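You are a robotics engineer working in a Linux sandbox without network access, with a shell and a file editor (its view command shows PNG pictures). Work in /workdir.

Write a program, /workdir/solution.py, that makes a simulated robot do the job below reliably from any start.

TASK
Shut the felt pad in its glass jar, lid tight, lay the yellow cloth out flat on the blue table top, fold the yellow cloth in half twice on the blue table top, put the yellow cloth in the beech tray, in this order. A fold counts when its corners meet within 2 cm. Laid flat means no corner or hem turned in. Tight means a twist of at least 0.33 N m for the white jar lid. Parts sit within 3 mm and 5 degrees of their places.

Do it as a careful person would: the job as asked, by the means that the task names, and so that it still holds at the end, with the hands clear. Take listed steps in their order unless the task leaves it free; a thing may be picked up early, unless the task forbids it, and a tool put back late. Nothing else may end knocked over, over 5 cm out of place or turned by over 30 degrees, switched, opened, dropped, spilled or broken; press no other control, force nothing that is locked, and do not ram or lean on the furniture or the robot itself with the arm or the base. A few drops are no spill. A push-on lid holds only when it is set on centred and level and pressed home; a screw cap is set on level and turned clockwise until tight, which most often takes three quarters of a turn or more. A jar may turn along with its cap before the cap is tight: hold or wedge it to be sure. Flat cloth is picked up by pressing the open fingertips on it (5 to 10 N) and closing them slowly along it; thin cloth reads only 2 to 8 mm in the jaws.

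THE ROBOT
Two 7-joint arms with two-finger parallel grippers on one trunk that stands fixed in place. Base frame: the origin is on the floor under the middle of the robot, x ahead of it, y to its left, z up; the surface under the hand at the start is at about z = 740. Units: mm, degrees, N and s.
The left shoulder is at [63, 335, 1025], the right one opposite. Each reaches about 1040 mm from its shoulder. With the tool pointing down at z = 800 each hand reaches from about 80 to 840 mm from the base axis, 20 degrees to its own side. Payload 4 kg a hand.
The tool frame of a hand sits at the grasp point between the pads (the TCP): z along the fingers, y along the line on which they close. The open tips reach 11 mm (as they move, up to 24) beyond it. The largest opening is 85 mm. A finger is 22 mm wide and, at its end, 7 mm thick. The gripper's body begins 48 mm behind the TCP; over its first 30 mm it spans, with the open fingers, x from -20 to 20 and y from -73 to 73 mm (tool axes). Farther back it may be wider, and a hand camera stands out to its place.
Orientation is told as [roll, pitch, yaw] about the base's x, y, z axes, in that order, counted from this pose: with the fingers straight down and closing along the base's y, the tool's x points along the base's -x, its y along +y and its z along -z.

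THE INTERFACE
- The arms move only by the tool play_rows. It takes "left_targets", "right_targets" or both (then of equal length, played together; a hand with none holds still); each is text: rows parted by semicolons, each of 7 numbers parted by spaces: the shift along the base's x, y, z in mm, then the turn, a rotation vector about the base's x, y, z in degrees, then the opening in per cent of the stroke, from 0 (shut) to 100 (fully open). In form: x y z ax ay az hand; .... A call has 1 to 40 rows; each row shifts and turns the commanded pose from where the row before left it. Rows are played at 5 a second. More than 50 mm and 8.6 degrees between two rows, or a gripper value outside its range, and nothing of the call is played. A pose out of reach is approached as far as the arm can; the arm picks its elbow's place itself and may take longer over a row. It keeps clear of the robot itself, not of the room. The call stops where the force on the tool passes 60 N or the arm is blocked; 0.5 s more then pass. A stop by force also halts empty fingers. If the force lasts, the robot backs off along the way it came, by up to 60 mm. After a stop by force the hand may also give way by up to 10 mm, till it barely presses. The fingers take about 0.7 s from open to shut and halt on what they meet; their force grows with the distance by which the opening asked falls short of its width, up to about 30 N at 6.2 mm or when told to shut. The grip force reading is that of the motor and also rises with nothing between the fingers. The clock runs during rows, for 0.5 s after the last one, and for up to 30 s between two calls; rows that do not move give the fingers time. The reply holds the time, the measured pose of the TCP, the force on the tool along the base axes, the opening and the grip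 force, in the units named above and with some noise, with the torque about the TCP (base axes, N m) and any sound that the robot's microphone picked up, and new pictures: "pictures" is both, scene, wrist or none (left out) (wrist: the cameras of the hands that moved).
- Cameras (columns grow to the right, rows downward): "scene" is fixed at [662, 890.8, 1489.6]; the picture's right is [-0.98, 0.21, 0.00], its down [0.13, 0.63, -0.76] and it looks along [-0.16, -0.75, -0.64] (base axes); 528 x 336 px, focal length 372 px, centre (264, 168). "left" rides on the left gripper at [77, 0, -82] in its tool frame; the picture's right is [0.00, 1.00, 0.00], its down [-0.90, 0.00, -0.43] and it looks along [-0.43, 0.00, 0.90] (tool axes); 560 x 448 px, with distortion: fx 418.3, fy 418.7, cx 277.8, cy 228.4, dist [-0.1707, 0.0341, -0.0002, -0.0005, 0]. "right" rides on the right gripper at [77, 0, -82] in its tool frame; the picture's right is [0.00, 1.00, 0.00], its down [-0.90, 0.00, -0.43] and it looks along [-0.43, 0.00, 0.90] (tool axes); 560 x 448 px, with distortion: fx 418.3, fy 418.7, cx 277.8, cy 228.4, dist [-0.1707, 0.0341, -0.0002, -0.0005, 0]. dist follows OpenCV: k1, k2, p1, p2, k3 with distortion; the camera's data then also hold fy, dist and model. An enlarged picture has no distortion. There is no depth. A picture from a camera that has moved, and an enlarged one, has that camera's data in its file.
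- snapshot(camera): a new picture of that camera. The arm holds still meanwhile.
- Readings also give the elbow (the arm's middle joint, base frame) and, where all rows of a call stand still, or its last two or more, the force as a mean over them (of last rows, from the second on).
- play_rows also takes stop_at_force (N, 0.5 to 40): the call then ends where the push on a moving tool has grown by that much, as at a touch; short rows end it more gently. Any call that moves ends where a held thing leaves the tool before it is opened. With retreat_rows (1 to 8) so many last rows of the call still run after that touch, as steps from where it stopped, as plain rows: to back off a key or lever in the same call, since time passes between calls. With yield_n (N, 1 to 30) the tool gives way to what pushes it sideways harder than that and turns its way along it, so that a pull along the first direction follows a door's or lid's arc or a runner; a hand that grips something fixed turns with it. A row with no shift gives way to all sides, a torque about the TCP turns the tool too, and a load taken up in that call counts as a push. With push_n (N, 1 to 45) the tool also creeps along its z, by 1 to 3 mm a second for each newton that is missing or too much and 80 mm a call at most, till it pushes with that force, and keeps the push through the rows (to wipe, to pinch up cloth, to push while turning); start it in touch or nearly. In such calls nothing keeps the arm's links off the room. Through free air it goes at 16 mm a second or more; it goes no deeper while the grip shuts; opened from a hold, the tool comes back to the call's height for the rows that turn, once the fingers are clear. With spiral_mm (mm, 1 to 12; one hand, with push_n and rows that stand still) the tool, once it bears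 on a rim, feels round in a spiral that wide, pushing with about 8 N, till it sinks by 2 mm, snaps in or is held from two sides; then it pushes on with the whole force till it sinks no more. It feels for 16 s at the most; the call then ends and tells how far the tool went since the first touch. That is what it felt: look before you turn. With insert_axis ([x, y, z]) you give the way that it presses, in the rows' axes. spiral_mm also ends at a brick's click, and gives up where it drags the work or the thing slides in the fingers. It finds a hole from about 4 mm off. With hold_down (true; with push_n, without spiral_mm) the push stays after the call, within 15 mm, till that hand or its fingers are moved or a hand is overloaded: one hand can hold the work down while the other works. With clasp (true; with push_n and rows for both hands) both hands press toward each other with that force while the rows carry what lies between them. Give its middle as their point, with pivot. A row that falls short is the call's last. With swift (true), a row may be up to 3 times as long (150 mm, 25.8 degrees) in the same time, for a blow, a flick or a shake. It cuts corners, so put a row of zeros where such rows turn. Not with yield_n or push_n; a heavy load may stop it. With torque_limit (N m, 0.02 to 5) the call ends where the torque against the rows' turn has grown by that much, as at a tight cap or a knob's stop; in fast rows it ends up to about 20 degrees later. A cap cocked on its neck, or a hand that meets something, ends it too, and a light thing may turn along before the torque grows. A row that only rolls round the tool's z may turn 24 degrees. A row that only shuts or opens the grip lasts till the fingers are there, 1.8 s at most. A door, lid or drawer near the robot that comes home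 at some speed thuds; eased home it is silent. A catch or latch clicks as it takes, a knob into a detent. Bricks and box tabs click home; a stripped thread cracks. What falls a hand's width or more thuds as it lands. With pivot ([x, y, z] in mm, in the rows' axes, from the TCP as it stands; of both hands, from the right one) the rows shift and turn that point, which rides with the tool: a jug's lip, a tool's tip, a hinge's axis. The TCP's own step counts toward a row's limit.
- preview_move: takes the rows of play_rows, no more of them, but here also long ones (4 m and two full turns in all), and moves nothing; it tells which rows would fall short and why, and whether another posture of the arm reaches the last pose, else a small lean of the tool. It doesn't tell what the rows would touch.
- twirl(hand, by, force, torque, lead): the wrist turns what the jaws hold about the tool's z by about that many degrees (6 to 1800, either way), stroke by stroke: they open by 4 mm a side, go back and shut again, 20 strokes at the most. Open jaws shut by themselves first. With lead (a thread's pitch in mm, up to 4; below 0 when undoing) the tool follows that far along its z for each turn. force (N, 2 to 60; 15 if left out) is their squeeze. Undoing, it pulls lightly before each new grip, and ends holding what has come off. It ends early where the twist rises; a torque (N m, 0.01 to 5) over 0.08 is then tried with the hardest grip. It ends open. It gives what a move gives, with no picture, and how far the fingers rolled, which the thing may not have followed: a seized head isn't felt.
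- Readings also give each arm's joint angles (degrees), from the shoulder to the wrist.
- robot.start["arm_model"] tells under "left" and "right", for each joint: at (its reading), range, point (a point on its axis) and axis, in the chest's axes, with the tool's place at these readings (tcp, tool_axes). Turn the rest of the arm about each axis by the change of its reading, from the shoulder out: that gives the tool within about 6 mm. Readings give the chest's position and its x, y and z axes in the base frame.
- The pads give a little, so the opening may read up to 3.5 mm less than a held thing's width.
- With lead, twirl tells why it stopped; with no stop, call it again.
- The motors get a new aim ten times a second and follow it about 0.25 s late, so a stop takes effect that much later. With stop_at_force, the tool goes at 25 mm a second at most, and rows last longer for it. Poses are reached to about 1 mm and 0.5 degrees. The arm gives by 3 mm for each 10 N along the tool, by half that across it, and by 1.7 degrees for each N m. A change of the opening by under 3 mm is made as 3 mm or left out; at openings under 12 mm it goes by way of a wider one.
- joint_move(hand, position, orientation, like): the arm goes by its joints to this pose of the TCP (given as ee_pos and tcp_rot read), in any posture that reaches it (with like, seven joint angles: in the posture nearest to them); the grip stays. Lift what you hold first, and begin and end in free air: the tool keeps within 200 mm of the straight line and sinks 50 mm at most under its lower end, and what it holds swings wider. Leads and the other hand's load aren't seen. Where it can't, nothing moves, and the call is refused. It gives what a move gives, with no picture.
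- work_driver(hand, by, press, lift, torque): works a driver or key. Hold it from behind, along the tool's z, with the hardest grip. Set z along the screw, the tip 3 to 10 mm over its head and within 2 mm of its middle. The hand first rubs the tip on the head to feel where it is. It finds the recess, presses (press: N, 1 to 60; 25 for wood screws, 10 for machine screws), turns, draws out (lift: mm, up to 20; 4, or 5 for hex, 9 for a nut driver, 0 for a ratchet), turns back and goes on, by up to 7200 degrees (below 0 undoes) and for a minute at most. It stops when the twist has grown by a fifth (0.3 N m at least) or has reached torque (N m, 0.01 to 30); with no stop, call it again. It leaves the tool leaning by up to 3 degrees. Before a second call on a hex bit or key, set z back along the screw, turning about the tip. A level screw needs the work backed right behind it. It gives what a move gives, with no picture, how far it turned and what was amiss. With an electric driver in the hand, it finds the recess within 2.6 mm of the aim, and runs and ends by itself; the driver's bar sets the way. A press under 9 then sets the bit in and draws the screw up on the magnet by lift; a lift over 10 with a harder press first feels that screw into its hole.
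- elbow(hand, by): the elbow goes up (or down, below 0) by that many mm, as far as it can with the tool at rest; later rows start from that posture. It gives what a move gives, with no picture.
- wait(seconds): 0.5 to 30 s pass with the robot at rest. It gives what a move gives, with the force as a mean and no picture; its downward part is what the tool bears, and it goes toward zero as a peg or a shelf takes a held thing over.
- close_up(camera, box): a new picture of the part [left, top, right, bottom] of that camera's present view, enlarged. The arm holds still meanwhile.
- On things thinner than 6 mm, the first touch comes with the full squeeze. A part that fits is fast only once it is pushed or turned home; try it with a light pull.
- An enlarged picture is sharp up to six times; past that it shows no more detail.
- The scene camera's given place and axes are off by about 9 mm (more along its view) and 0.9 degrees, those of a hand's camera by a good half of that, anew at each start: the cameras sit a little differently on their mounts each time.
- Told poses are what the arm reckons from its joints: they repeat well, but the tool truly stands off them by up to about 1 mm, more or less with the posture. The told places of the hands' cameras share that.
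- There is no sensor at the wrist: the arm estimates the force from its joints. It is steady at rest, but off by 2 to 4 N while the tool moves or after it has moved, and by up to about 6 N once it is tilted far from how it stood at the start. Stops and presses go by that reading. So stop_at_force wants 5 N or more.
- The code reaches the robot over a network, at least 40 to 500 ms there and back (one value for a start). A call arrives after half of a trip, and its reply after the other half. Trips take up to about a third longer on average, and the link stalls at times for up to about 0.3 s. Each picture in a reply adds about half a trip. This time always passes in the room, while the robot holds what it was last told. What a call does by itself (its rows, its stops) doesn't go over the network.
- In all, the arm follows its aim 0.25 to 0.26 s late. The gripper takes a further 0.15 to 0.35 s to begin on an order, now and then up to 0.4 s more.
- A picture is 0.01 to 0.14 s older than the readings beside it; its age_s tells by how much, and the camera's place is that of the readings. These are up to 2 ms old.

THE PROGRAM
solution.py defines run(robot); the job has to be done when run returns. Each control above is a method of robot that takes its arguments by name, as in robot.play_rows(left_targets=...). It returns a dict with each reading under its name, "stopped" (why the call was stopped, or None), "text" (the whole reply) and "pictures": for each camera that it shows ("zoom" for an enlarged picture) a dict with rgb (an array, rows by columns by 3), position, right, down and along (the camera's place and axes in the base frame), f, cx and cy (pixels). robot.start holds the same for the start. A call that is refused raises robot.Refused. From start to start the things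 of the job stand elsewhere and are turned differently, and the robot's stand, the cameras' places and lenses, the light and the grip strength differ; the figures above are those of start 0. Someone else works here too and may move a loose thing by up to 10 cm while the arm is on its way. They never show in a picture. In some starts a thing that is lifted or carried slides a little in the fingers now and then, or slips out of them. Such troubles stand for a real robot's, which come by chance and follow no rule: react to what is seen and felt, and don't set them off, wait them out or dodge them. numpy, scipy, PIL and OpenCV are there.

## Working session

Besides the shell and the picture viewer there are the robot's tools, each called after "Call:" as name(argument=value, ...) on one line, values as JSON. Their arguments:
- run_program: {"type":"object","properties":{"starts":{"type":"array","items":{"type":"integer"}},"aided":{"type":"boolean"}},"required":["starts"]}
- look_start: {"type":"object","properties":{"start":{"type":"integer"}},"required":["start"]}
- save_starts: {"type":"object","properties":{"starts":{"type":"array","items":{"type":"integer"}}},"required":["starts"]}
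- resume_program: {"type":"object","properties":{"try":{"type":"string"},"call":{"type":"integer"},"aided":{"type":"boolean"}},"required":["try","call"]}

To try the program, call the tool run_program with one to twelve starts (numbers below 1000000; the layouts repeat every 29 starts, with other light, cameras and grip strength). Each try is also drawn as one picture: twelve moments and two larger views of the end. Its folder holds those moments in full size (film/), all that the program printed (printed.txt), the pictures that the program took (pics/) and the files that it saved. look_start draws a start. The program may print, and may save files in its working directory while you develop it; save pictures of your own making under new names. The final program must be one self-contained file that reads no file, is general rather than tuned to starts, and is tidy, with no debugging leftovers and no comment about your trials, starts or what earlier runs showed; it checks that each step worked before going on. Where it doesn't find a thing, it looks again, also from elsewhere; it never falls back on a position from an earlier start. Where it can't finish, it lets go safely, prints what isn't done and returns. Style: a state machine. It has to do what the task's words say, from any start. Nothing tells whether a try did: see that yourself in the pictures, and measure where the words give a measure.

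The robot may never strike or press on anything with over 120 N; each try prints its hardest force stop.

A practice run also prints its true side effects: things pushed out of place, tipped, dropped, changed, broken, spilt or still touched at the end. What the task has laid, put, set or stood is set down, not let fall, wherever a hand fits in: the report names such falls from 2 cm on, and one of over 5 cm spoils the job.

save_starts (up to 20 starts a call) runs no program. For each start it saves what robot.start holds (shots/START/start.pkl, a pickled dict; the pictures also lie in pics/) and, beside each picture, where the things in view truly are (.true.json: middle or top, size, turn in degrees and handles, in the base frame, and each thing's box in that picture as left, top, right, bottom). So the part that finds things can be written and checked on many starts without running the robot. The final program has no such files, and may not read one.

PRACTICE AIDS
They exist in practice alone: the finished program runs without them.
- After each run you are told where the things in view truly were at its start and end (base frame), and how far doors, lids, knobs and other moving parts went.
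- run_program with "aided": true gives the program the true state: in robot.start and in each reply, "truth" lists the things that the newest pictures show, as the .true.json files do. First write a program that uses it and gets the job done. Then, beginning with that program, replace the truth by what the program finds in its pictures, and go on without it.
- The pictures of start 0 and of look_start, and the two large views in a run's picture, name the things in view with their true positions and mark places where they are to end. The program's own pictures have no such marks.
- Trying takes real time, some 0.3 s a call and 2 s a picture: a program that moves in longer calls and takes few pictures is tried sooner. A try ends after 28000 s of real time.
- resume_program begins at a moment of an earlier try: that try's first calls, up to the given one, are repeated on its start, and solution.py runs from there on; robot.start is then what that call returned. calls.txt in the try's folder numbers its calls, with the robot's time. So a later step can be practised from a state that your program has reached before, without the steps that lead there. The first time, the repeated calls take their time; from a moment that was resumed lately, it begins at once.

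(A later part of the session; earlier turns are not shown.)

```bash
cd /workdir && wc -l src/*.py && cat src/a_base.py
```

```text
   381 src/a_base.py
   141 src/b_view.py
   110 src/c_shape.py
   242 src/d_plan.py
   103 src/dev.py
   166 src/e_cell.py
   105 src/exp1.py
    98 src/exp2.py
    32 src/exp3.py
    32 src/explib.py
   276 src/f_jar.py
   284 src/g_cloth.py
   135 src/h_job.py
  2105 total
"""Shut the pad in its jar, lay the cloth flat, fold it twice and put it in the tray."""
import heapq
import itertools
from dataclasses import dataclass, field, replace
from functools import cached_property, lru_cache

import cv2
import numpy as np
from scipy import ndimage
from scipy.optimize import least_squares
from scipy.spatial.distance import cdist
from scipy.spatial.transform import Rotation

SIDES = ("left", "right")
OTHER = {"left": "right", "right": "left"}
SHOULDER = {"left": np.array([63.0, 335.0, 1025.0]), "right": np.array([63.0, -335.0, 1025.0])}
UPPER_ARM, FOREARM, WRIST = 420.8, 314.3, 309.5
STROKE = 85.0
TOP = 740.0
TRAVEL = TOP + 150.0
CAMERA = np.array([77.0, 0.0, -82.0])
UP = np.array([0.0, 0.0, 1.0])
BLUE_TINTS = np.array([-0.28, -0.38])
TRAY_RIM, TRAY_FLOOR, TRAY_HALF = TOP + 35.0, TOP + 6.0, np.array([130.0, 125.0])
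CLOTH = np.array([376.0, 347.0])

# Balls (x, y, z, radius) in the tool frame that enclose a hand and its camera.
HAND = np.array([[0, 0, 8, 16], [0, 45, -55, 28], [0, -45, -55, 28], [0, 0, -125, 42], [-38, 0, -105, 24],
                 [80, 0, -100, 24], [55, 22, -155, 30], [55, -22, -155, 30], [0, 0, -220, 46],
                 [0, 0, -WRIST, 52]], float)
RADII = np.concatenate([HAND[:, 3], np.full(8, 50.0)])
STAND = (165.0, 900.0)  # the front and the top of the plate that the arms stand on


class Trouble(Exception):
    """A step did not work; the state machine decides how to go on."""


# ---------------------------------------------------------------- geometry

def norm(v):
    return float(np.linalg.norm(v))


def unit(v):
    return np.asarray(v, float) / max(norm(v), 1e-9)


def wrap(angle):
    return (angle + 180.0) % 360.0 - 180.0


def bearing(v):
    return float(np.degrees(np.arctan2(v[1], v[0])))


def ray(angle):
    return np.array([np.cos(np.radians(angle)), np.sin(np.radians(angle))])


def left_of(v):
    return np.array([-v[1], v[0]])


def turned(v, angle):
    c, s = ray(angle)
    return c * np.asarray(v) + s * left_of(v)


def at(xy, z):
    return np.array([xy[0], xy[1], z], float)


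def tip_length(gap):
    """How far the fingertips stand beyond the TCP at this opening."""
    return float(np.interp(gap, [0, 25, 40, 58, 72, 85], [24, 23.4, 22, 19, 15.5, 11]))


def leaning(lean):
    return cv2.Rodrigues(np.radians([lean[1], -lean[0], 0.0]))[0]


@lru_cache(maxsize=50000)
def tool_axes(heading, *lean):
    c, s = ray(heading)
    return leaning(lean) @ np.array([[c, s, 0.0], [s, -c, 0.0], [0.0, 0.0, -1.0]])


@dataclass
class Pose:
    """TCP place, bearing of the camera side, the way (degrees) that the fingers lean from straight down,
    and how much the pose is disliked where there is a choice."""
    p: np.ndarray
    heading: float
    lean: np.ndarray = (0.0, 0.0)
    cost: float = 0.0

    def __post_init__(self):
        self.p, self.lean = np.array(self.p, float), np.array(self.lean, float)

    @property
    def axes(self):
        return tool_axes(float(self.heading), *self.lean.tolist())

    @staticmethod
    def of(p, axes):
        z = axes[:, 2]
        lean = np.degrees(np.arctan2(norm(z[:2]), -z[2])) * unit(z[:2])
        return Pose(p, bearing((leaning(lean).T @ axes)[:, 0]), lean)

    def shifted(self, d):
        return replace(self, p=self.p + d)

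    def raised(self, dz):
        return self.shifted(UP * dz)

    def carrying(self, local):
        """The pose that puts this point of the tool, and not the TCP, at the place."""
        return self.shifted(-self.axes @ local)


def read_pose(reply, side):
    turn = Rotation.from_euler("xyz", reply[side + "_tcp_rot"], degrees=True).as_matrix()
    return Pose.of(reply[side + "_ee_pos"], turn @ np.diag([-1.0, 1.0, -1.0]))


def azimuth(side, p):
    return bearing(np.asarray(p)[:2] - SHOULDER[side][:2])


def turn_about(a, b, axis):
    return np.degrees(np.arctan2((np.cross(a, b) * axis).sum(-1), (a * b).sum(-1)))


def units(vectors):
    return vectors / np.maximum(np.linalg.norm(vectors, axis=-1, keepdims=True), 1e-9)


def postures(side, poses):
    """For each pose, with the elbow up: whether the arm reaches it, its joint angles, and balls that enclose it."""
    p, axes = np.array([pose.p for pose in poses]), np.array([pose.axes for pose in poses])
    span = p - WRIST * axes[:, :, 2] - SHOULDER[side]
    d = np.linalg.norm(span, axis=1, keepdims=True)
    along = np.clip((UPPER_ARM ** 2 - FOREARM ** 2 + d * d) / (2 * d), 0.0, UPPER_ARM)
    upper = span / d * along + units(UP - span * span[:, 2:] / d ** 2) * np.sqrt(UPPER_ARM ** 2 - along ** 2)
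    fore = units(span - upper)
    hinge = units(np.cross(UP, span))
    bend = units(np.cross(fore, axes[:, :, 2]))
    bend[(bend * hinge).sum(1) < -0.3] *= -1.0
    mirror = 1.0 if side == "left" else -1.0
    joints = np.column_stack([
        -mirror * np.degrees(np.arctan2(span[:, 1], span[:, 0])), turn_about(UP, upper, hinge), np.zeros(len(p)),
        turn_about(upper, fore, hinge), mirror * turn_about(hinge, bend, fore), turn_about(fore, axes[:, :, 2], bend),
        mirror * turn_about(-bend, axes[:, :, 1], axes[:, :, 2])])
    reached = (d[:, 0] > 255.0) & (d[:, 0] < 722.0) & (np.abs(joints[:, [0, 5, 6]]) < [125.0, 110.0, 160.0]).all(1)
    links = [SHOULDER[side] + upper * part for part in (0.4, 0.6, 0.8, 1.0)]
    links += [SHOULDER[side] + upper + (span - upper) * part for part in (0.2, 0.4, 0.6, 0.8)]
    centres = np.concatenate([p[:, None] + np.einsum("nij,kj->nki", axes, HAND[:, :3]), np.stack(links, 1)], 1)
    return reached, joints, centres


def arm_gaps(left, right, tips=True):
    """The gap between the two arms, for each pairing of their sets of balls; with or without the fingertips."""
    apart = cdist(left.reshape(-1, 3), right.reshape(-1, 3)).reshape(len(left), len(RADII), len(right), len(RADII))
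    skip = 0 if tips else 1
    return (apart - RADII[:, None, None] - RADII)[:, skip:, :, skip:].min(axis=(1, 3))


@dataclass
class Patch:
    """A level rectangle with the axes u and v."""
    centre: np.ndarray
    u: np.ndarray
    half: np.ndarray

    @property
    def v(self):
        return left_of(self.u)

    def point(self, u, v):
        return self.centre + u * self.u + v * self.v

    @property
    def corners(self):
        return np.array([self.point(*self.half * signs) for signs in ((-1, -1), (1, -1), (1, 1), (-1, 1))])

    def local(self, xy):
        return (np.asarray(xy, float)[..., :2] - self.centre) @ np.array([self.u, self.v]).T

    def margin(self, xy):
        """How far inside of the edges the outermost of these points lies."""
        return float((self.half - np.abs(self.local(xy))).min())

    def grid(self, step, border=0.0):
        """Places all over it, in columns along u and rows along v."""
        u, v = np.meshgrid(*(np.arange(-size, size + 1e-6, step) for size in self.half + border))
        return self.centre + u[..., None] * self.u + v[..., None] * self.v

    @staticmethod
    def around(points):
        """The smallest one round the points, with u along its longer side."""
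        centre, size, angle = cv2.minAreaRect(np.asarray(points, np.float32))
        return Patch(np.array(centre), ray(angle + 90.0 * (size[0] < size[1])), np.array([max(size), min(size)]) / 2)


@dataclass
class Table(Patch):
    """The blue top: u runs along it to the right, v away from the robot, where a wall stands behind it.
    What the hands have to keep off is given as upright cylinders: x, y, top, radius."""
    things: np.ndarray = field(default_factory=lambda: np.zeros((0, 4)))

    @staticmethod
    def around(points):
        top = Patch.around(points)
        return Table(top.centre, top.u if top.v @ top.centre > 0 else -top.u, top.half)

    def room(self, centres, radii):
        """For each set of balls, its distance from the nearest of the things."""
        if not len(self.things):
            return np.full(len(centres), np.inf)
        beside = cdist(centres.reshape(-1, 3)[:, :2], self.things[:, :2]).reshape(*centres.shape[:2], -1) - self.things[:, 3]
        above = centres[:, :, 2:] - self.things[:, 2]
        return (np.hypot(np.maximum(beside, 0.0), np.maximum(above, 0.0)) - radii[:, None]).min(axis=(1, 2))

    def possible(self, side, poses, gap=0.0):
        """Those of the poses that the arm reaches without touching anything, the cheapest first, and the balls for each."""
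        if not poses:
            return [], []
        reached, _, balls = postures(side, poses)
        off_wall = (self.local(balls)[:, :, 1] + RADII).max(1) < self.half[1] + 6.0
        off_top = (balls[:, 1:, 2] - RADII[1:]).min(1) > TOP + 2.0
        off_stand = (np.maximum(balls[:, :, 0] - STAND[0], balls[:, :, 2] - STAND[1]) > RADII).all(1)
        kept = np.flatnonzero(reached & off_wall & off_top & off_stand)
        if not len(kept):
            return [], []
        fingers = np.array([[0.0, k * (gap / 2 + out), tip_length(gap) - back] for k in (-1, 1) for out, back in ((2, 9), (10, 36))])
        centres = np.array([poses[i].p + fingers @ poses[i].axes.T for i in kept])
        room = self.room(np.concatenate([centres, balls[kept, 1:len(HAND)]], 1),
                         np.concatenate([[10.0, 15.0, 10.0, 15.0], HAND[1:, 3]]))
        found = [(replace(poses[i], cost=poses[i].cost + max(0.0, 20.0 - free)), i) for i, free in zip(kept, room) if free > 1.0]
        found.sort(key=lambda item: item[0].cost)
        return [pose for pose, _ in found], balls[[i for _, i in found]]

    def rest(self, side):
        """Where an arm waits, out to its own side."""
        out = 1.0 if side == "left" else -1.0
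        way = out * (25.0 + 1.3 * max(0.0, out * bearing(self.v)))
        return Pose(at(SHOULDER[side][:2] + 390.0 * ray(way), 1060.0), way)

    def first(self, side, poses, gap=0.0):
        """The cheapest possible one of the poses, with the other arm at rest; or None."""
        poses, balls = self.possible(side, list(poses), gap)
        resting = postures(OTHER[side], [self.rest(OTHER[side])])[2]
        return next((pose for pose, arm in zip(poses, balls) if arm_gaps(arm[None], resting)[0, 0] > 30.0), None)

    def clear(self, pose):
        """The pose taken up and back to where the hand can travel and turn."""
        back = max(0.0, self.local(pose.p)[1] - self.half[1] + 150.0)
        return pose.shifted(at(-back * self.v, max(0.0, TRAVEL - pose.p[2])))

    def choose(self, offers, gap=0.0, apart=12.0):
        """Of the poses on offer for one or both hands, the cheapest possible that keep the arms apart; or None."""
        if len(offers) == 1:
            found = {side: self.first(side, poses, gap) for side, poses in offers.items()}
            return found if all(found.values()) else None
        found = {side: self.possible(side, poses, gap) for side, poses in offers.items()}
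        if not all(poses for poses, _ in found.values()):
            return None
        (left, left_balls), (right, right_balls) = ((found[side][0][:24], found[side][1][:24]) for side in SIDES)
        gaps = arm_gaps(left_balls, right_balls)
        cost = np.add.outer([pose.cost for pose in left], [pose.cost for pose in right])
        cost = cost + 0.6 * np.clip(apart + 15.0 - gaps, 0.0, None) + 1e6 * (gaps < apart)
        i, j = np.unravel_index(cost.argmin(), cost.shape)
        return None if cost[i, j] >= 1e6 else {"left": left[i], "right": right[j]}


# ---------------------------------------------------------------- motion

@dataclass
class Step:
    """A straight stretch of a hand's way. No pose: stand still. No gap: keep the grip."""
    pose: Pose = None
    gap: float = None
    speed: float = 230.0
    rows: int = 1
    ramp: bool = False


class Arms:
    """Plays ways of one or both hands as rows, and keeps the newest readings."""

    def __init__(self, robot):
        self.robot = robot
        self.reply = robot.start
        self.asked = {side: STROKE for side in SIDES}

    def pose(self, side):
        return read_pose(self.reply, side)

    def gap(self, side):
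        return self.reply[side + "_finger_gap"]

    def force(self, side):
        return np.array(self.reply[side + "_contact_force"], float)

    def call(self, control, **arguments):
        try:
            reply = getattr(self.robot, control)(**arguments)
        except self.robot.Refused as refusal:
            raise Trouble(f"{control} was refused: {refusal}")
        if "left_ee_pos" in reply:
            self.reply = reply
        return reply

    def play(self, ways, pictures="none", **options):
        """Plays lists of steps, side by side; returns why the robot stopped early, or None."""
        now = {side: self.pose(side) for side in ways}
        spin = {side: self._spin(side) for side in ways}
        rows = {side: [] for side in ways}
        for steps in itertools.zip_longest(*ways.values(), fillvalue=Step()):
            plans = {}
            for side, step in zip(ways, steps):
                goal = step.pose or now[side]
                goal_spin = wrap(goal.heading - azimuth(side, goal.p)) if step.pose else spin[side]
                swing = wrap(azimuth(side, goal.p) - azimuth(side, now[side].p)) + goal_spin - spin[side]
                turn = np.hypot(swing, norm(goal.lean - now[side].lean))
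                count = max(step.rows, norm(goal.p - now[side].p) / (step.speed / 5), turn / 7.6)
                plans[side] = (step, goal, swing, int(np.ceil(count - 1e-6)))
                spin[side] = goal_spin
            count = max(plan[3] for plan in plans.values())
            for side, (step, goal, swing, _) in plans.items():
                rows[side] += self._rows(side, now[side], goal, swing, step, count)
                now[side] = goal
        total = len(next(iter(rows.values())))
        for first in range(0, total, 40):
            texts = {side + "_targets": "; ".join(" ".join(f"{x:.3f}" for x in row) for row in rows[side][first:first + 40])
                     for side in ways}
            reply = self.call("play_rows", pictures=pictures if first + 40 >= total else "none", **texts, **options)
            if reply["stopped"]:
                return reply["stopped"]
        return None

    def _spin(self, side):
        """The hand's heading from its arm's azimuth, counted on the side that the last joint stands on."""
        pose = self.pose(side)
        joint = self.reply[side + "_joint angles"][6] * (-1.0 if side == "left" else 1.0)
        return joint + wrap(pose.heading - azimuth(side, pose.p) - joint)

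    def _rows(self, side, start, goal, swing, step, count):
        before, after = self.asked[side], self.asked[side] if step.gap is None else step.gap
        self.asked[side] = after
        rows, axes = [], start.axes
        for part in np.arange(1, count + 1) / count:
            tool = Pose(goal.p, start.heading + swing * part, start.lean + (goal.lean - start.lean) * part).axes
            gap = before + (after - before) * part if step.ramp else after
            rows.append([*(goal.p - start.p) / count, *Rotation.from_matrix(tool @ axes.T).as_rotvec(degrees=True),
                         np.clip(100.0 * gap / STROKE, 0.0, 100.0)])
            axes = tool
        return rows

    def go(self, ways, tolerance=6.0, **options):
        """Plays the ways through free air and makes sure that the hands got to their ends."""
        stopped = self.play(ways, **options)
        goals = {side: [step for step in way if step.pose][-1:] for side, way in ways.items()}
        goals = {side: way for side, way in goals.items() if way}
        if not stopped and self._miss(goals) > tolerance:
            stopped = self.play(goals, **options)
        if stopped or self._miss(goals) > tolerance:
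            raise Trouble(stopped or "a hand fell short of its aim")

    def _miss(self, goals):
        misses = [max(norm(way[0].pose.p - self.pose(side).p),
                      np.degrees(Rotation.from_matrix(way[0].pose.axes @ self.pose(side).axes.T).magnitude()))
                  for side, way in goals.items()]
        return max(misses, default=0.0)

    def swing(self, side, pose):
        """Goes to a pose in free air by the joints, ending with the elbow up."""
        angles = Rotation.from_matrix(pose.axes @ np.diag([-1.0, 1.0, -1.0])).as_euler("xyz", degrees=True)
        self.call("joint_move", hand=side, position=pose.p.round(1).tolist(), orientation=angles.round(2).tolist(),
                  like=postures(side, [pose])[1][0].round(1).tolist())
```

```bash
cd /workdir && cat src/g_cloth.py src/h_job.py src/dev.py
```

```text
# ---------------------------------------------------------------- the cloth

def is_flat(outline):
    """Whether the outline is that of the whole cloth, with no corner or hem turned in."""
    corners = outline.corners()
    sides = sides_of(corners)
    return bool(outline.whole and outline.share > 0.955 and np.abs(sides - np.tile(CLOTH, 2)).max() < 17.0
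                and min(outline.depth(xy) for xy in corners) > -9.0)


def fold_miss(outline, long, short):
    """Roughly by how much the corners of a folded cloth miss each other, told by how much larger its outline is than
    `long` by `short`, where `short` is the halved side."""
    sides = sides_of(outline.corners())
    return min(max(np.hypot(2.0 * max(0.0, sides[k + 1] - short), max(0.0, sides[[k, k - 2]].max() - long)),
                   np.hypot(2.0 * max(0.0, sides[k - 1] - short), 0.0), long - sides[[k, k - 2]].min(),
                   short - sides[[k + 1, k - 1]].min()) for k in (0, 1))


def edge_corner(outline, index, sense, chord):
    along = unit(outline.way(index, sense) + chord)
    return Corner(outline.points[index], along, sense * left_of(along))


def tip_corner(outline, index):
    inward = turned(outline.way(index, 1), outline.angle(index) / 2)
    return Corner(outline.points[index], turned(inward, 45.0), turned(inward, -45.0), 45.0)


def spreading_choices(outline, table, trail):
    """Pairs of places to take a crumpled cloth by, with their worth and whether the cloth is slack between them.
    Best are the two ends of a whole edge, next a square corner and a point far along its edge, last any two tips.
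    What trailed in the last lay hung free, so its corners are true ones, and single."""
    points, count = outline.points, len(outline.points)
    tips = [i for i in outline.tips() if table.margin(points[i]) > 0.0]
    square = {i: np.exp(-((outline.angle(i) - 90.0) / 22.0) ** 2) for i in tips}
    fresh = {i: np.clip(1.0 - ((points[i] - points) @ trail).max() / 220.0, 0.0, 1.0) if trail is not None else 0.0 for i in tips}
    for i, j in itertools.permutations(tips, 2):
        chord, arc = points[j] - points[i], outline.stretch(i, 1, 0.0, 2.0 * ((j - i) % count))
        bow = np.abs((arc - points[i]) @ left_of(unit(chord))).max()
        if CLOTH[1] - 55.0 < norm(chord) < CLOTH[0] + 14.0 and bow < 45.0:
            worth = 2.4 + square[i] + square[j] + 0.7 * (fresh[i] + fresh[j]) - np.abs(CLOTH - 5.0 - norm(chord)).min() / 60.0 - bow / 50.0
            yield worth, [edge_corner(outline, i, 1, unit(chord)), edge_corner(outline, j, -1, -unit(chord))], False
    for i, sense in itertools.product(tips, (1, -1)):
        end = (i + sense * int(outline.straight(i, sense) / 2)) % count
        length = norm(points[end] - points[i])
        flap = np.radians(np.clip(2.0 * outline.angle(end) - 180.0, 1.0, 90.0))
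        length = min(length, CLOTH[1]) - 15.0 - max(0.0, min((CLOTH.mean() - length) * np.cos(flap), HEM / np.tan(flap)))
        if length > 150.0 and outline.share < 0.8:
            far = (i + sense * int(length / 2)) % count
            chord = unit(points[far] - points[i])
            yield (square[i] * (0.8 + 1.5 * length / CLOTH[0] + fresh[i]),
                   [edge_corner(outline, i, sense, chord), edge_corner(outline, far, -sense, -chord)], False)
    for i, j in itertools.combinations(tips, 2):
        apart = norm(points[i] - points[j])
        if 175.0 < apart < 400.0:
            worth = 0.3 + 0.3 * (square[i] + square[j]) + 0.4 * (square[i] * fresh[i] + square[j] * fresh[j])
            yield worth, [tip_corner(outline, i), tip_corner(outline, j)], True


class ClothWork:
    """Pinches the cloth up, lets it hang, and lays it down again: flat, folded, or in the tray."""

    def __init__(self, cell):
        self.cell, self.arms = cell, cell.arms
        self.chance = np.random.default_rng(1)
        self.trail = None
        self.shares = []
        self.size = None
        self.expected = None

    def zone(self):
        """The free part of the top, between the jar at its left end and the tray."""
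        cell, top = self.cell, self.cell.top
        left = max([-top.half[0] + 30.0] + [top.local(xy)[0] + 68.0 for disc, xy in cell.places.items() if disc is SHUT_JAR])
        right = top.local(cell.tray.corners)[:, 0].min() - 12.0
        left = min(left, right - 425.0)
        return Patch(top.point((left + right) / 2, 0.0), top.u, np.array([(right - left) / 2, top.half[1] - 18.0]))

    def look(self):
        cell = self.cell
        near = next(xy for xy in (self.expected, cell.outline and cell.outline.middle, self.zone().centre) if xy is not None)
        self.expected = None
        return cell.look_at_cloth(near)

    def pinch(self, plan, corners, exact):
        """Presses the open fingertips on the cloth and closes them along it, after a last look from just above."""
        cell, arms, holds = self.cell, self.arms, plan.carry.holds
        cell.travel({side: hold.raised(95.0) for side, hold in holds.items()}, PINCH, pictures="wrist" if exact else "none")
        for side, hold in list(holds.items()) if exact else ():
            corner = min(corners, key=lambda corner: norm(corner.point - hold.point))
            seen = Outline.find(cell.view(side), cell.top, TOP + 2.0)
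            shift = seen and seen.corner(-corner.along, -corner.inward) - corner.point
            if seen is None or norm(shift) > 14.0:
                raise Trouble("the cloth is not where it was")
            holds[side] = replace(hold.shifted(at(shift, 0.0)), point=hold.point + shift)
            corner.point = corner.point + shift
        arms.go({side: [Step(hold.raised(12.0), speed=150.0)] for side, hold in holds.items()}, tolerance=12.0)
        free = {side: arms.force(side)[2] for side in holds}
        for rows in (9, 4, 4):
            arms.play({side: [Step(rows=rows)] for side in holds}, push_n=8.0, insert_axis=[0.0, 0.0, -1.0])
            if all(arms.force(side)[2] > min(6.5, free[side] + 5.5) for side in holds):
                break
        grown = tip_length(14.0) - tip_length(PINCH)
        arms.play({side: [Step(arms.pose(side).shifted(at(hold.closing * GATHER, 0.0) - grown * hold.axes[:, 2]), 14.0, rows=6, ramp=True),
                          Step(gap=0.0, rows=2)] for side, hold in holds.items()}, push_n=8.0, insert_axis=[0.0, 0.0, -1.0])
        if not self.holds_all(holds):
            self.release(plan, 0.0)
            raise Trouble("the fingers caught no cloth")

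    def holds_all(self, holds):
        return all(self.arms.gap(side) > 1.2 for side in holds)

    def follow(self, route, speed, pictures="none"):
        """Goes along a route with the cloth; a hand that loses it on the way goes on all the same."""
        ways = {side: [Step(poses[side], speed=speed) for poses in route] for side in route[0]}
        if pictures != "none":
            ways = {side: way + [Step(rows=3)] for side, way in ways.items()}
        for _ in range(3):
            stopped = self.arms.play(ways, pictures=pictures)
            if not stopped:
                return
            if "left the tool" not in stopped:
                break
            side = next(iter(ways))
            gaps = [norm(step.pose.p - self.arms.pose(side).p) for step in ways[side] if step.pose]
            ways = {side: way[int(np.argmin(gaps)):] for side, way in ways.items()}
        raise Trouble(stopped)

    def release(self, plan, turn):
        """Opens the fingers on the top with the inner one still, so that the outer one strokes the hem out."""
        arms, holds = self.arms, plan.carry.holds
        arms.play({side: [Step(rows=4)] for side in holds}, push_n=4.0, insert_axis=[0.0, 0.0, -1.0])
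        shrunk = tip_length(0.0) - tip_length(PINCH)
        arms.play({side: [Step(arms.pose(side).shifted(at(-turned(hold.closing, turn) * PINCH / 2, 0.0) + shrunk * arms.pose(side).axes[:, 2]),
                               PINCH, rows=6, ramp=True), Step(rows=2)] for side, hold in holds.items()},
                  push_n=4.0, insert_axis=[0.0, 0.0, -1.0])
        arms.play({side: [Step(arms.pose(side).raised(90.0), speed=150.0)] for side in holds})

    def stretch(self, plan):
        """Moves the hands apart till the cloth is taut between them; returns the way down for that span."""
        carry, lay, arms = plan.carry, plan.lay, self.arms
        height = lay.floor + lay.tail + 70.0
        wide = replace(carry, spread=lay.span / carry.span)
        out = np.diff([carry.points(plan.hub)["left"], wide.points(plan.hub)["left"]], axis=0)[0]
        leans = wide.poses(wide.points(plan.hub), height)
        self.follow([{side: leans[side].shifted(at(out * k, 0.0)) for side, k in zip(SIDES, (-1, 1))}], 200.0)
        arms.play({side: [Step(leans[side], speed=20.0)] for side in SIDES}, stop_at_force=5.0)
        tips = [arms.pose(side).p + arms.pose(side).axes @ carry.holds[side].tip for side in SIDES]
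        carry.spread = (norm(tips[0] - tips[1]) - 4.0) / carry.span
        runs = (carry.run(replace(plan.lane, start=plan.lane.start + shift, edge=plan.lane.edge + shift), lay)
                for shift in np.outer([0.0, 1.0, -1.0], unit(out) * (lay.span - carry.span * carry.spread) / 2))
        run = next(filter(None, runs), None)
        if run is None:
            raise Trouble("the cloth can't be laid at this span")
        return run

    def lay_down(self, plan, corners):
        """Takes the cloth up and lays it out along the plan's lane."""
        self.pinch(plan, corners, exact=False)
        self.follow(plan.lift, 220.0)
        run = plan.run
        if plan.lay.span > plan.carry.span > 0.0:
            run = self.stretch(plan)
        self.follow(run[:1], 180.0)
        self.arms.call("wait", seconds=0.8)
        self.follow(run[1:-1], 160.0)
        self.follow(run[-1:], 60.0)
        self.release(plan, plan.carry.turn)
        self.trail, self.expected = plan.lane.way, plan.lane.edge + plan.lane.way * plan.lay.length / 2

    def spread_out(self, outline):
        """One round of opening the cloth up. After rounds that gained nothing, it is shaken up by one tip."""
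        table, zone, plans = self.cell.table(), self.zone(), []
        self.shares.append(outline.share)
        stuck = len(self.shares) > 3 and max(self.shares[-3:]) < min(self.shares[-4] + 0.04, 0.8)
        choices = [(worth + self.chance.uniform(0.0, 0.3), corners, slack)
                   for worth, corners, slack in spreading_choices(outline, table, self.trail)]
        for worth, corners, slack in sorted([] if stuck else choices, key=lambda choice: -choice[0])[:14]:
            if plans and (len(plans) > 2 or worth < max(plan[0] for plan in plans)):
                break
            apart = norm(corners[0].point - corners[1].point)
            whole = apart > CLOTH[1] - 28.0 and not slack
            length = CLOTH.sum() - min(CLOTH, key=lambda side: abs(side - apart)) if whole else CLOTH[0]
            for span in (370.0, 290.0) if slack else (0.0,):
                lay = Lay(zone, length, min(max(apart, span) + 70.0 * (not whole), 390.0), span=span, fussy=0.3 if slack else 1.0)
                plan = plan_lay(table, zone, outline, corners, lay)
                if plan:
                    plans.append((worth - plan.cost / 130.0, plan, corners))
                    break
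        if not plans:
            self.shares.clear()
            return self.drag(outline, self.chance.permutation(outline.tips()))
        self.lay_down(*max(plans, key=lambda plan: plan[0])[1:])

    def drag(self, outline, tips):
        """Lifts the cloth with one hand by the first of these tips that can be had, and lays it along the front."""
        table, zone = self.cell.table(), self.zone()
        front = Patch(zone.point(0.0, -50.0), zone.u, zone.half - [0.0, 50.0])
        for index in tips:
            corners = [tip_corner(outline, index)]
            plan = table.margin(corners[0].point) > -25.0 and plan_lay(table, zone, outline, corners, Lay(front, CLOTH[0], 200.0, fussy=0.2))
            if plan:
                return self.lay_down(plan, corners)
        raise Trouble("no part of the cloth can be pinched")

    def shove(self, outline):
        """Takes the tip of the heap that lies nearest to the small things over to the heap's far side."""
        cell = self.cell
        things = np.array(list(cell.places.values()))
        table, zone = cell.table(), self.zone()
        back = Patch(zone.point(zone.half[0] - 120.0, 60.0), zone.u, np.array([120.0, zone.half[1] - 60.0]))
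        for index in sorted(outline.tips(), key=lambda i: cdist(outline.points[i:i + 1], things).min()):
            corners = [tip_corner(outline, index)]
            plan = plan_lay(table, zone, outline, corners, Lay(back, 200.0, 150.0, fussy=0.2))
            if plan:
                return self.lay_down(plan, corners)
        raise Trouble("the cloth can't be got out of the way")

    def fold(self, outline, sides, look_ahead):
        """Lays the cloth out the other side up and takes the held edge back to the trailing one, which is looked at
        on the way. The held hem thus lands the same side up as it lay. Tells whether there was a way to do it."""
        cell, found = self.cell, plan_fold(self.cell.table(), self.zone(), outline, sides, look_ahead)
        if found is None:
            return False
        plan, corners = found
        carry, lane, lay = plan.carry, plan.lane, plan.lay
        self.pinch(plan, corners, exact=True)
        self.follow(plan.lift, 220.0)
        edge_middle = np.mean([corner.point for corner in corners], axis=0)
        own = {side: min(corners, key=lambda corner: norm(corner.point - hold.point)) for side, hold in carry.holds.items()}
        aims = {side: lane.edge + turned(corner.point - edge_middle, carry.turn) for side, corner in own.items()}
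        for _ in range(3):
            self.follow(plan.run[:1], 180.0)
            self.arms.call("wait", seconds=0.8)
            self.follow(plan.run[1:-1], 150.0, pictures="wrist")
            seen = {side: self.trailing_corner(side, aims[side], lane) for side in SIDES}
            if not self.holds_all(carry.holds) or all(xy is not None for xy in seen.values()) and abs(
                    norm(seen["left"] - seen["right"]) - lay.width) < 14.0:
                break
        if any(xy is None for xy in seen.values()):
            seen = aims
        skew = wrap(bearing(seen["left"] - seen["right"]) - bearing(aims["left"] - aims["right"]))
        carry.turn += skew
        points = {side: seen[side] + turned(hold.point - own[side].point, carry.turn) + turned(hold.closing, carry.turn) * 7.0
                  for side, hold in carry.holds.items()}
        landing = carry.poses(points, lay.floor + 7.0, touching=True)
        if landing is None:
            raise Trouble("the fold's end is out of reach")
        self.follow([{side: pose.shifted(at(lane.way * 22.0, 26.0)) for side, pose in landing.items()}], 140.0)
        self.follow([landing], 60.0)
        self.release(plan, carry.turn)
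        self.size, self.trail = (lay.width, lay.length / 2), None
        self.expected = (seen["left"] + seen["right"]) / 2 + lane.way * lay.length / 4
        self.way = turned(lane.way, skew)
        return True

    def trailing_corner(self, side, aim, lane):
        """Where the corner of the cloth's trailing edge lies that should be at the aim; None if it does not show."""
        view = self.cell.view(side)
        seen = Outline.find(view, self.cell.top)
        if seen is None:
            return None
        xy = seen.corner(-lane.way, left_of(lane.way) * np.sign((aim - lane.edge) @ left_of(lane.way)))
        shown = view.sample(~view.hidden, Patch(xy, lane.way, np.full(2, 6.0)).corners[None], TOP).min() > 0.9
        return xy if shown and norm(xy - aim) < 100.0 else None

    def stow(self, outline):
        """Takes the folded cloth by the middle of its open edge and lays it in the tray."""
        cell, corners = self.cell, outline.corners()
        lengths, plans = sides_of(corners), []
        inside = replace(cell.tray, half=np.full(2, TRAY_HALF.min() - 12.0))
        for k in range(4):
            ends = side_corners(corners, k)
            edge = [replace(ends[0], point=(ends[0].point + ends[1].point) / 2, inset=0.0)]
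            lay = Lay(inside, lengths[k - 1], lengths[k], floor=TRAY_FLOOR, fussy=2.0)
            plan = plan_lay(cell.table(), self.zone(), outline, edge, lay)
            if plan:
                plans.append((plan.cost - 100.0 * (ends[0].inward @ self.way), plan, edge))
        if not plans:
            raise Trouble("the folded cloth can't be taken to the tray")
        self.lay_down(*min(plans, key=lambda plan: plan[0])[1:])


# ---------------------------------------------------------------- the job

class Job:
    """The state machine. Each state does one step, checks it, and names the next state."""

    TRIES = {"begin": 3, "search": 8, "calibrate": 4, "stand_jar": 8, "free_things": 4, "pad": 8, "lid": 8, "tighten": 5,
             "park": 4, "flatten": 30, "first_fold": 8, "second_fold": 8, "stow": 6}

    def __init__(self, robot):
        self.cell = Cell(robot)
        self.cloth = ClothWork(self.cell)
        self.jar = None
        self.calibrated = []
        self.tries = dict.fromkeys(self.TRIES, 0)
        self.to_do = ["the pad is not in the jar", "the lid is not tight", "the cloth has not lain flat",
                      "the cloth is not folded twice", "the cloth is not in the tray"]

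    def run(self):
        state = "begin"
        while state and self.tries[state] < self.TRIES[state]:
            self.tries[state] += 1
            try:
                state = getattr(self, state)()
            except Trouble as trouble:
                print(f"{state}: {trouble}")
                self.make_safe()
                state = self.after_trouble(state)
        self.make_safe()
        print("Not done: " + "; ".join(self.to_do) if self.to_do else "The job is done.")

    def make_safe(self):
        try:
            self.cell.let_go()
        except Trouble as trouble:
            print(f"letting go: {trouble}")

    def after_trouble(self, state):
        if state in ("calibrate", "stand_jar", "free_things", "pad", "lid", "tighten", "park"):
            return "search"
        return state

    def done(self, text):
        if text in self.to_do:
            self.to_do.remove(text)

    def begin(self):
        self.cell.find_top()
        for side in sorted(SIDES, key=lambda side: -abs(self.cell.top.rest(side).heading)):
            self.cell.arms.swing(side, self.cell.top.rest(side))
        self.cell.find_top()
        return "search"

    def search(self):
        cell = self.cell
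        shut = SHUT_JAR in cell.places
        if not cell.search((SHUT_JAR,) if shut else (JAR, PAD, LID)):
            raise Trouble("not all the things show")
        self.jar = self.jar or JarWork(cell)
        if shut:
            return "tighten" if "the lid is not tight" in self.to_do else "park"
        return "calibrate" if not self.calibrated else "stand_jar"

    def calibrate(self):
        side = OTHER[self.jar.hand] if self.calibrated else self.jar.hand
        self.cell.calibrate(side, known=bool(self.calibrated))
        self.calibrated.append(side)
        return "pad" if len(self.calibrated) == 2 else "stand_jar"

    def stand_jar(self):
        if not self.jar.stand_jar(JAR):
            return "free_things"
        return "pad" if len(self.calibrated) == 2 else "calibrate"

    def free_things(self):
        outline = self.cloth.look()
        self.cloth.shove(outline)
        return "search"

    def pad(self):
        if not self.jar.pad_is_in():
            if not self.jar.fetch(PAD):
                return "free_things"
            self.jar.put_pad_in()
            return "pad"
        self.done("the pad is not in the jar")
        del self.cell.places[PAD]
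        return "lid"

    def lid(self):
        if not self.jar.fetch(LID):
            return "free_things"
        self.jar.screw_lid_on()
        return "tighten"

    def tighten(self):
        if not self.jar.stand_jar(SHUT_JAR):
            return "free_things"
        if not self.jar.tighten(0.6 if self.tries["tighten"] < 3 else 0.48):
            return "tighten"
        self.done("the lid is not tight")
        return "park"

    def park(self):
        return "flatten" if self.jar.park() else "free_things"

    def flatten(self):
        outline = self.cloth.look()
        if is_flat(outline) and self.cell.top.margin(outline.points) > 0.0:
            self.done("the cloth has not lain flat")
            if self.cloth.fold(outline, range(4), look_ahead=True):
                return "second_fold"
        self.cloth.spread_out(outline)
        return "flatten"

    def second_fold(self):
        outline = self.cloth.look()
        if fold_miss(outline, *self.cloth.size) > 40.0 or not self.cloth.fold(outline, (1, 3), look_ahead=False):
            return "flatten"
        return "stow"

    def stow(self):
        outline = self.cloth.look()
        if fold_miss(outline, *self.cloth.size) > 40.0:
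            return "flatten"
        self.done("the cloth is not folded twice")
        self.cloth.stow(outline)
        self.cloth.look()
        self.done("the cloth is not in the tray")
        return None


def run(robot):
    Job(robot).run()


# ================================================================ dev only
import os, time, json, pickle, sys, traceback
LOG = open('log.txt', 'w')
START = int(os.path.basename(os.getcwd()).split('start')[-1]) if 'start' in os.path.basename(os.getcwd()) else -1
np.set_printoptions(precision=1, suppress=True, linewidth=200)
def log(*a): print(*a, file=LOG, flush=True)
class Enough(BaseException): pass
class Spy:
    def __init__(s, robot):
        s._r = robot; s.start = robot.start; s.Refused = robot.Refused; s.n = 0; s.truth = {}; s.t0 = time.time(); s.clock = 0
        s._see(robot.start)
    def _see(s, r):
        for x in r.get('truth') or []: s.truth[x['name']] = x
    def __getattr__(s, name):
        def f(**k):
            s.n += 1
            who = '<'.join([fr.name for fr in traceback.extract_stack()[::-1] if fr.name not in ('f', 'w', 'call', 'play', 'go', '<listcomp>', '<dictcomp>')][:2])
            opt = {a: b for a, b in k.items() if not a.endswith('_targets') and (a, b) != ('pictures', 'none') and a != 'insert_axis'}
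            try: r = getattr(s._r, name)(**k)
            except s.Refused as e:
                log(f'[{s.n}] {name} {who} {opt} REFUSED {e}'); s.n -= 1; raise
            s._see(r); s.clock = r.get('clock') or s.clock
            hands = [h for h in SIDES if h + '_targets' in k or k.get('hand') == h]
            n = max([k[h + '_targets'].count(';') + 1 for h in SIDES if h + '_targets' in k], default=0)
            o = f"[{s.n}] {r.get('clock')}s {name if name != 'play_rows' else str(n) + 'r'} {who} {opt if opt and name != 'joint_move' else ''}"
            if 'left_ee_pos' in r:
                for h in hands:
                    P = read_pose(r, h)
                    o += f" |{h[0]} {P.p} h{P.heading:.0f} l{P.lean.round().astype(int)} F{np.array(r[h+'_contact_force'])} Mz{r[h+'_moment'][2]} gap {r[h+'_finger_gap']}/{r[h+'_grasp_force']:.0f}"
            extra = [l for l in r['text'].split('\n') if l.strip() and not l.startswith(('left_', 'right_', 'clock', 'chest', 'taken')) and 'joints allow' not in l]
            if extra and name not in ('snapshot', 'close_up'): o += '\n      ! ' + ' | '.join(extra)[:260]
            log(o)
            return r
        return f
SPY = None; REC = []; JOB = None
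LIMIT = float(os.environ.get('LIMIT', 0)) or None
def tcloth():
    c = SPY.truth.get('yellow cloth')
    if not c: return None
    q = np.array(c['own_corners']); d = cdist(q, q)
    return f"open {c['lies_open']} top {c['top_z']} q {q.astype(int).tolist()} sides {[int(d[i, (i + 1) % 4]) for i in range(4)]} diag {int(d[0, 2])},{int(d[1, 3])}"
def tthing(n):
    t = SPY.truth.get(n)
    return t and f"{n[-3:]} {t['centre']} yaw {t['yaw']} tilt {t['tilt']}"
NAMES = {'jar': 'glass jar', 'pad': 'felt pad', 'lid': 'white jar lid', 'shut jar': 'white jar lid'}
def hook(owner, name, after=None, before=None):
    f = owner[name] if isinstance(owner, dict) else getattr(owner, name)
    def w(*a, **k):
        if before: before(*a, **k)
        r = f(*a, **k)
        if after: after(r, *a, **k)
        return r
    if isinstance(owner, dict): owner[name] = w
    else: setattr(owner, name, w)
def rec(kind, **k):
    REC.append(dict(kind=kind, n=SPY.n, clock=SPY.clock, truth=dict(SPY.truth), **k)); pickle.dump(REC, open('rec.pkl', 'wb'))
def err(disc, xy):
    t = SPY.truth.get(NAMES[disc.name]); return t and (xy - np.array(t['centre'][:2]))
LAST = {}
def _view(r, cell, cam): LAST['view'] = dict(picture=r.picture, mount=cell.mounts[cam].copy(), cast=np.array(cell.casts[cam]), cam=cam)
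def _look(o, cloth):
    c = o.corners(); T = cloth.cell.top
    log(f'  LOOK share {o.share:.3f} whole {o.whole} flat {is_flat(o)} sides {sides_of(c).round()} miss {cloth.size and round(fold_miss(o, *cloth.size))} TRUE', tcloth())
    px = View(LAST['view']['picture'], LAST['view']['mount']).pixels(np.column_stack([o.points, np.full(len(o.points), TOP)]))
    box = np.clip([*px.min(0) - 25, *px.max(0) + 25], 0, [560, 448, 560, 448]).astype(int).tolist()
    zoom = SPY.close_up(camera=LAST['view']['cam'], box=box)['pictures']['zoom']
    rec('look', zoom=zoom, points=o.points, view=LAST['view'], top=(T.centre, T.u, T.half), trail=cloth.trail, size=cloth.size)
def _pinch(cloth, p, corners, exact):
    T = cloth.cell.top
    log('  PLAN', f"fold {p.lay.fold} span {p.carry.span:.0f}->{p.lay.span} cost {p.cost:.0f} turn {p.carry.turn:.0f} way {wrap(bearing(p.lane.way)-bearing(T.u)):.0f} edge {T.local(p.lane.edge).astype(int)}",
        ' '.join(f"{s[0]}{T.local(h.point).astype(int)} cl{wrap(bearing(h.closing)-bearing(T.u)):.0f} tilt{norm(h.lean):.0f}" for s, h in p.carry.holds.items()))
    rec('plan', holds={s: (h.point, h.closing) for s, h in p.carry.holds.items()}, corners=[(c.point, c.along, c.inward, c.angle) for c in corners], edge=p.lane.edge, way=p.lane.way, fold=p.lay.fold, span=p.lay.span, cost=p.cost, turn=p.carry.turn)
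def _state(name):
    def before(job):
        log(f'STATE {name} n={SPY.n} t={SPY.clock} real={time.time() - SPY.t0:.0f}')
        if STOP(name, SPY.clock): raise Enough()
    return before
STOP = lambda name, clock: clock > 640
for _n in Job.TRIES:
    if hasattr(Job, _n): hook(Job, _n, before=_state(_n))
hook(Cell, 'view', _view)
hook(Cell, 'search', lambda r, c, discs: log('  SEARCH', r, 'top', c.top.centre, f'{bearing(c.top.u):.1f}', c.top.half, 'tray', c.tray and (c.tray.centre, round(bearing(c.tray.u))), (SPY.truth.get('beech tray') or {}).get('centre'), (SPY.truth.get('beech tray') or {}).get('yaw'), {d.name: err(d, xy) for d, xy in c.places.items()}))
hook(globals(), 'find_disc', lambda r, v, d, t, near=None, within=130., least=1.: within < 30 and log(f'  DISC {d.name} within {within} score {r[1]:.2f} err', err(d, r[0])))
hook(Cell, 'spot', lambda r, c, d, *a: log(f'  SPOT {d.name} gone {r:.1f} err', err(d, c.places[d]), *[tthing(n) for n in ('glass jar', 'white jar lid') if d is SHUT_JAR]))
hook(Cell, 'calibrate', lambda r, c, side, known: log('  CAL', side, c.mounts[side][:3], np.array2string(c.mounts[side][3:], precision=2), 'err', err(JAR, c.places[JAR])))
hook(ClothWork, 'look', _look)
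hook(ClothWork, 'pinch', before=_pinch, after=lambda r, c, p, corners, exact: exact and log('  CORNERS', [x.point for x in corners], tcloth()))
hook(ClothWork, 'trailing_corner', lambda r, c, side, aim, lane: (log('  TRAIL', side, r, 'aim', aim, tcloth()), rec('trail', view=LAST['view'], seen=r, aim=aim, way=lane.way)))
_print = print
def print(*a, **k):
    _print(*a, **k)
    if 'file' not in k: _print('PRINT', *a, file=LOG, flush=True)
_run = run
def main(robot): _run(robot)
def run(robot):
    global SPY
    SPY = Spy(robot)
    try: main(SPY)
    except Enough: log('ENOUGH')
    except Exception: log(traceback.format_exc()); print('EXC')
    log('END', SPY.clock, f'real {time.time() - SPY.t0:.0f}')
```

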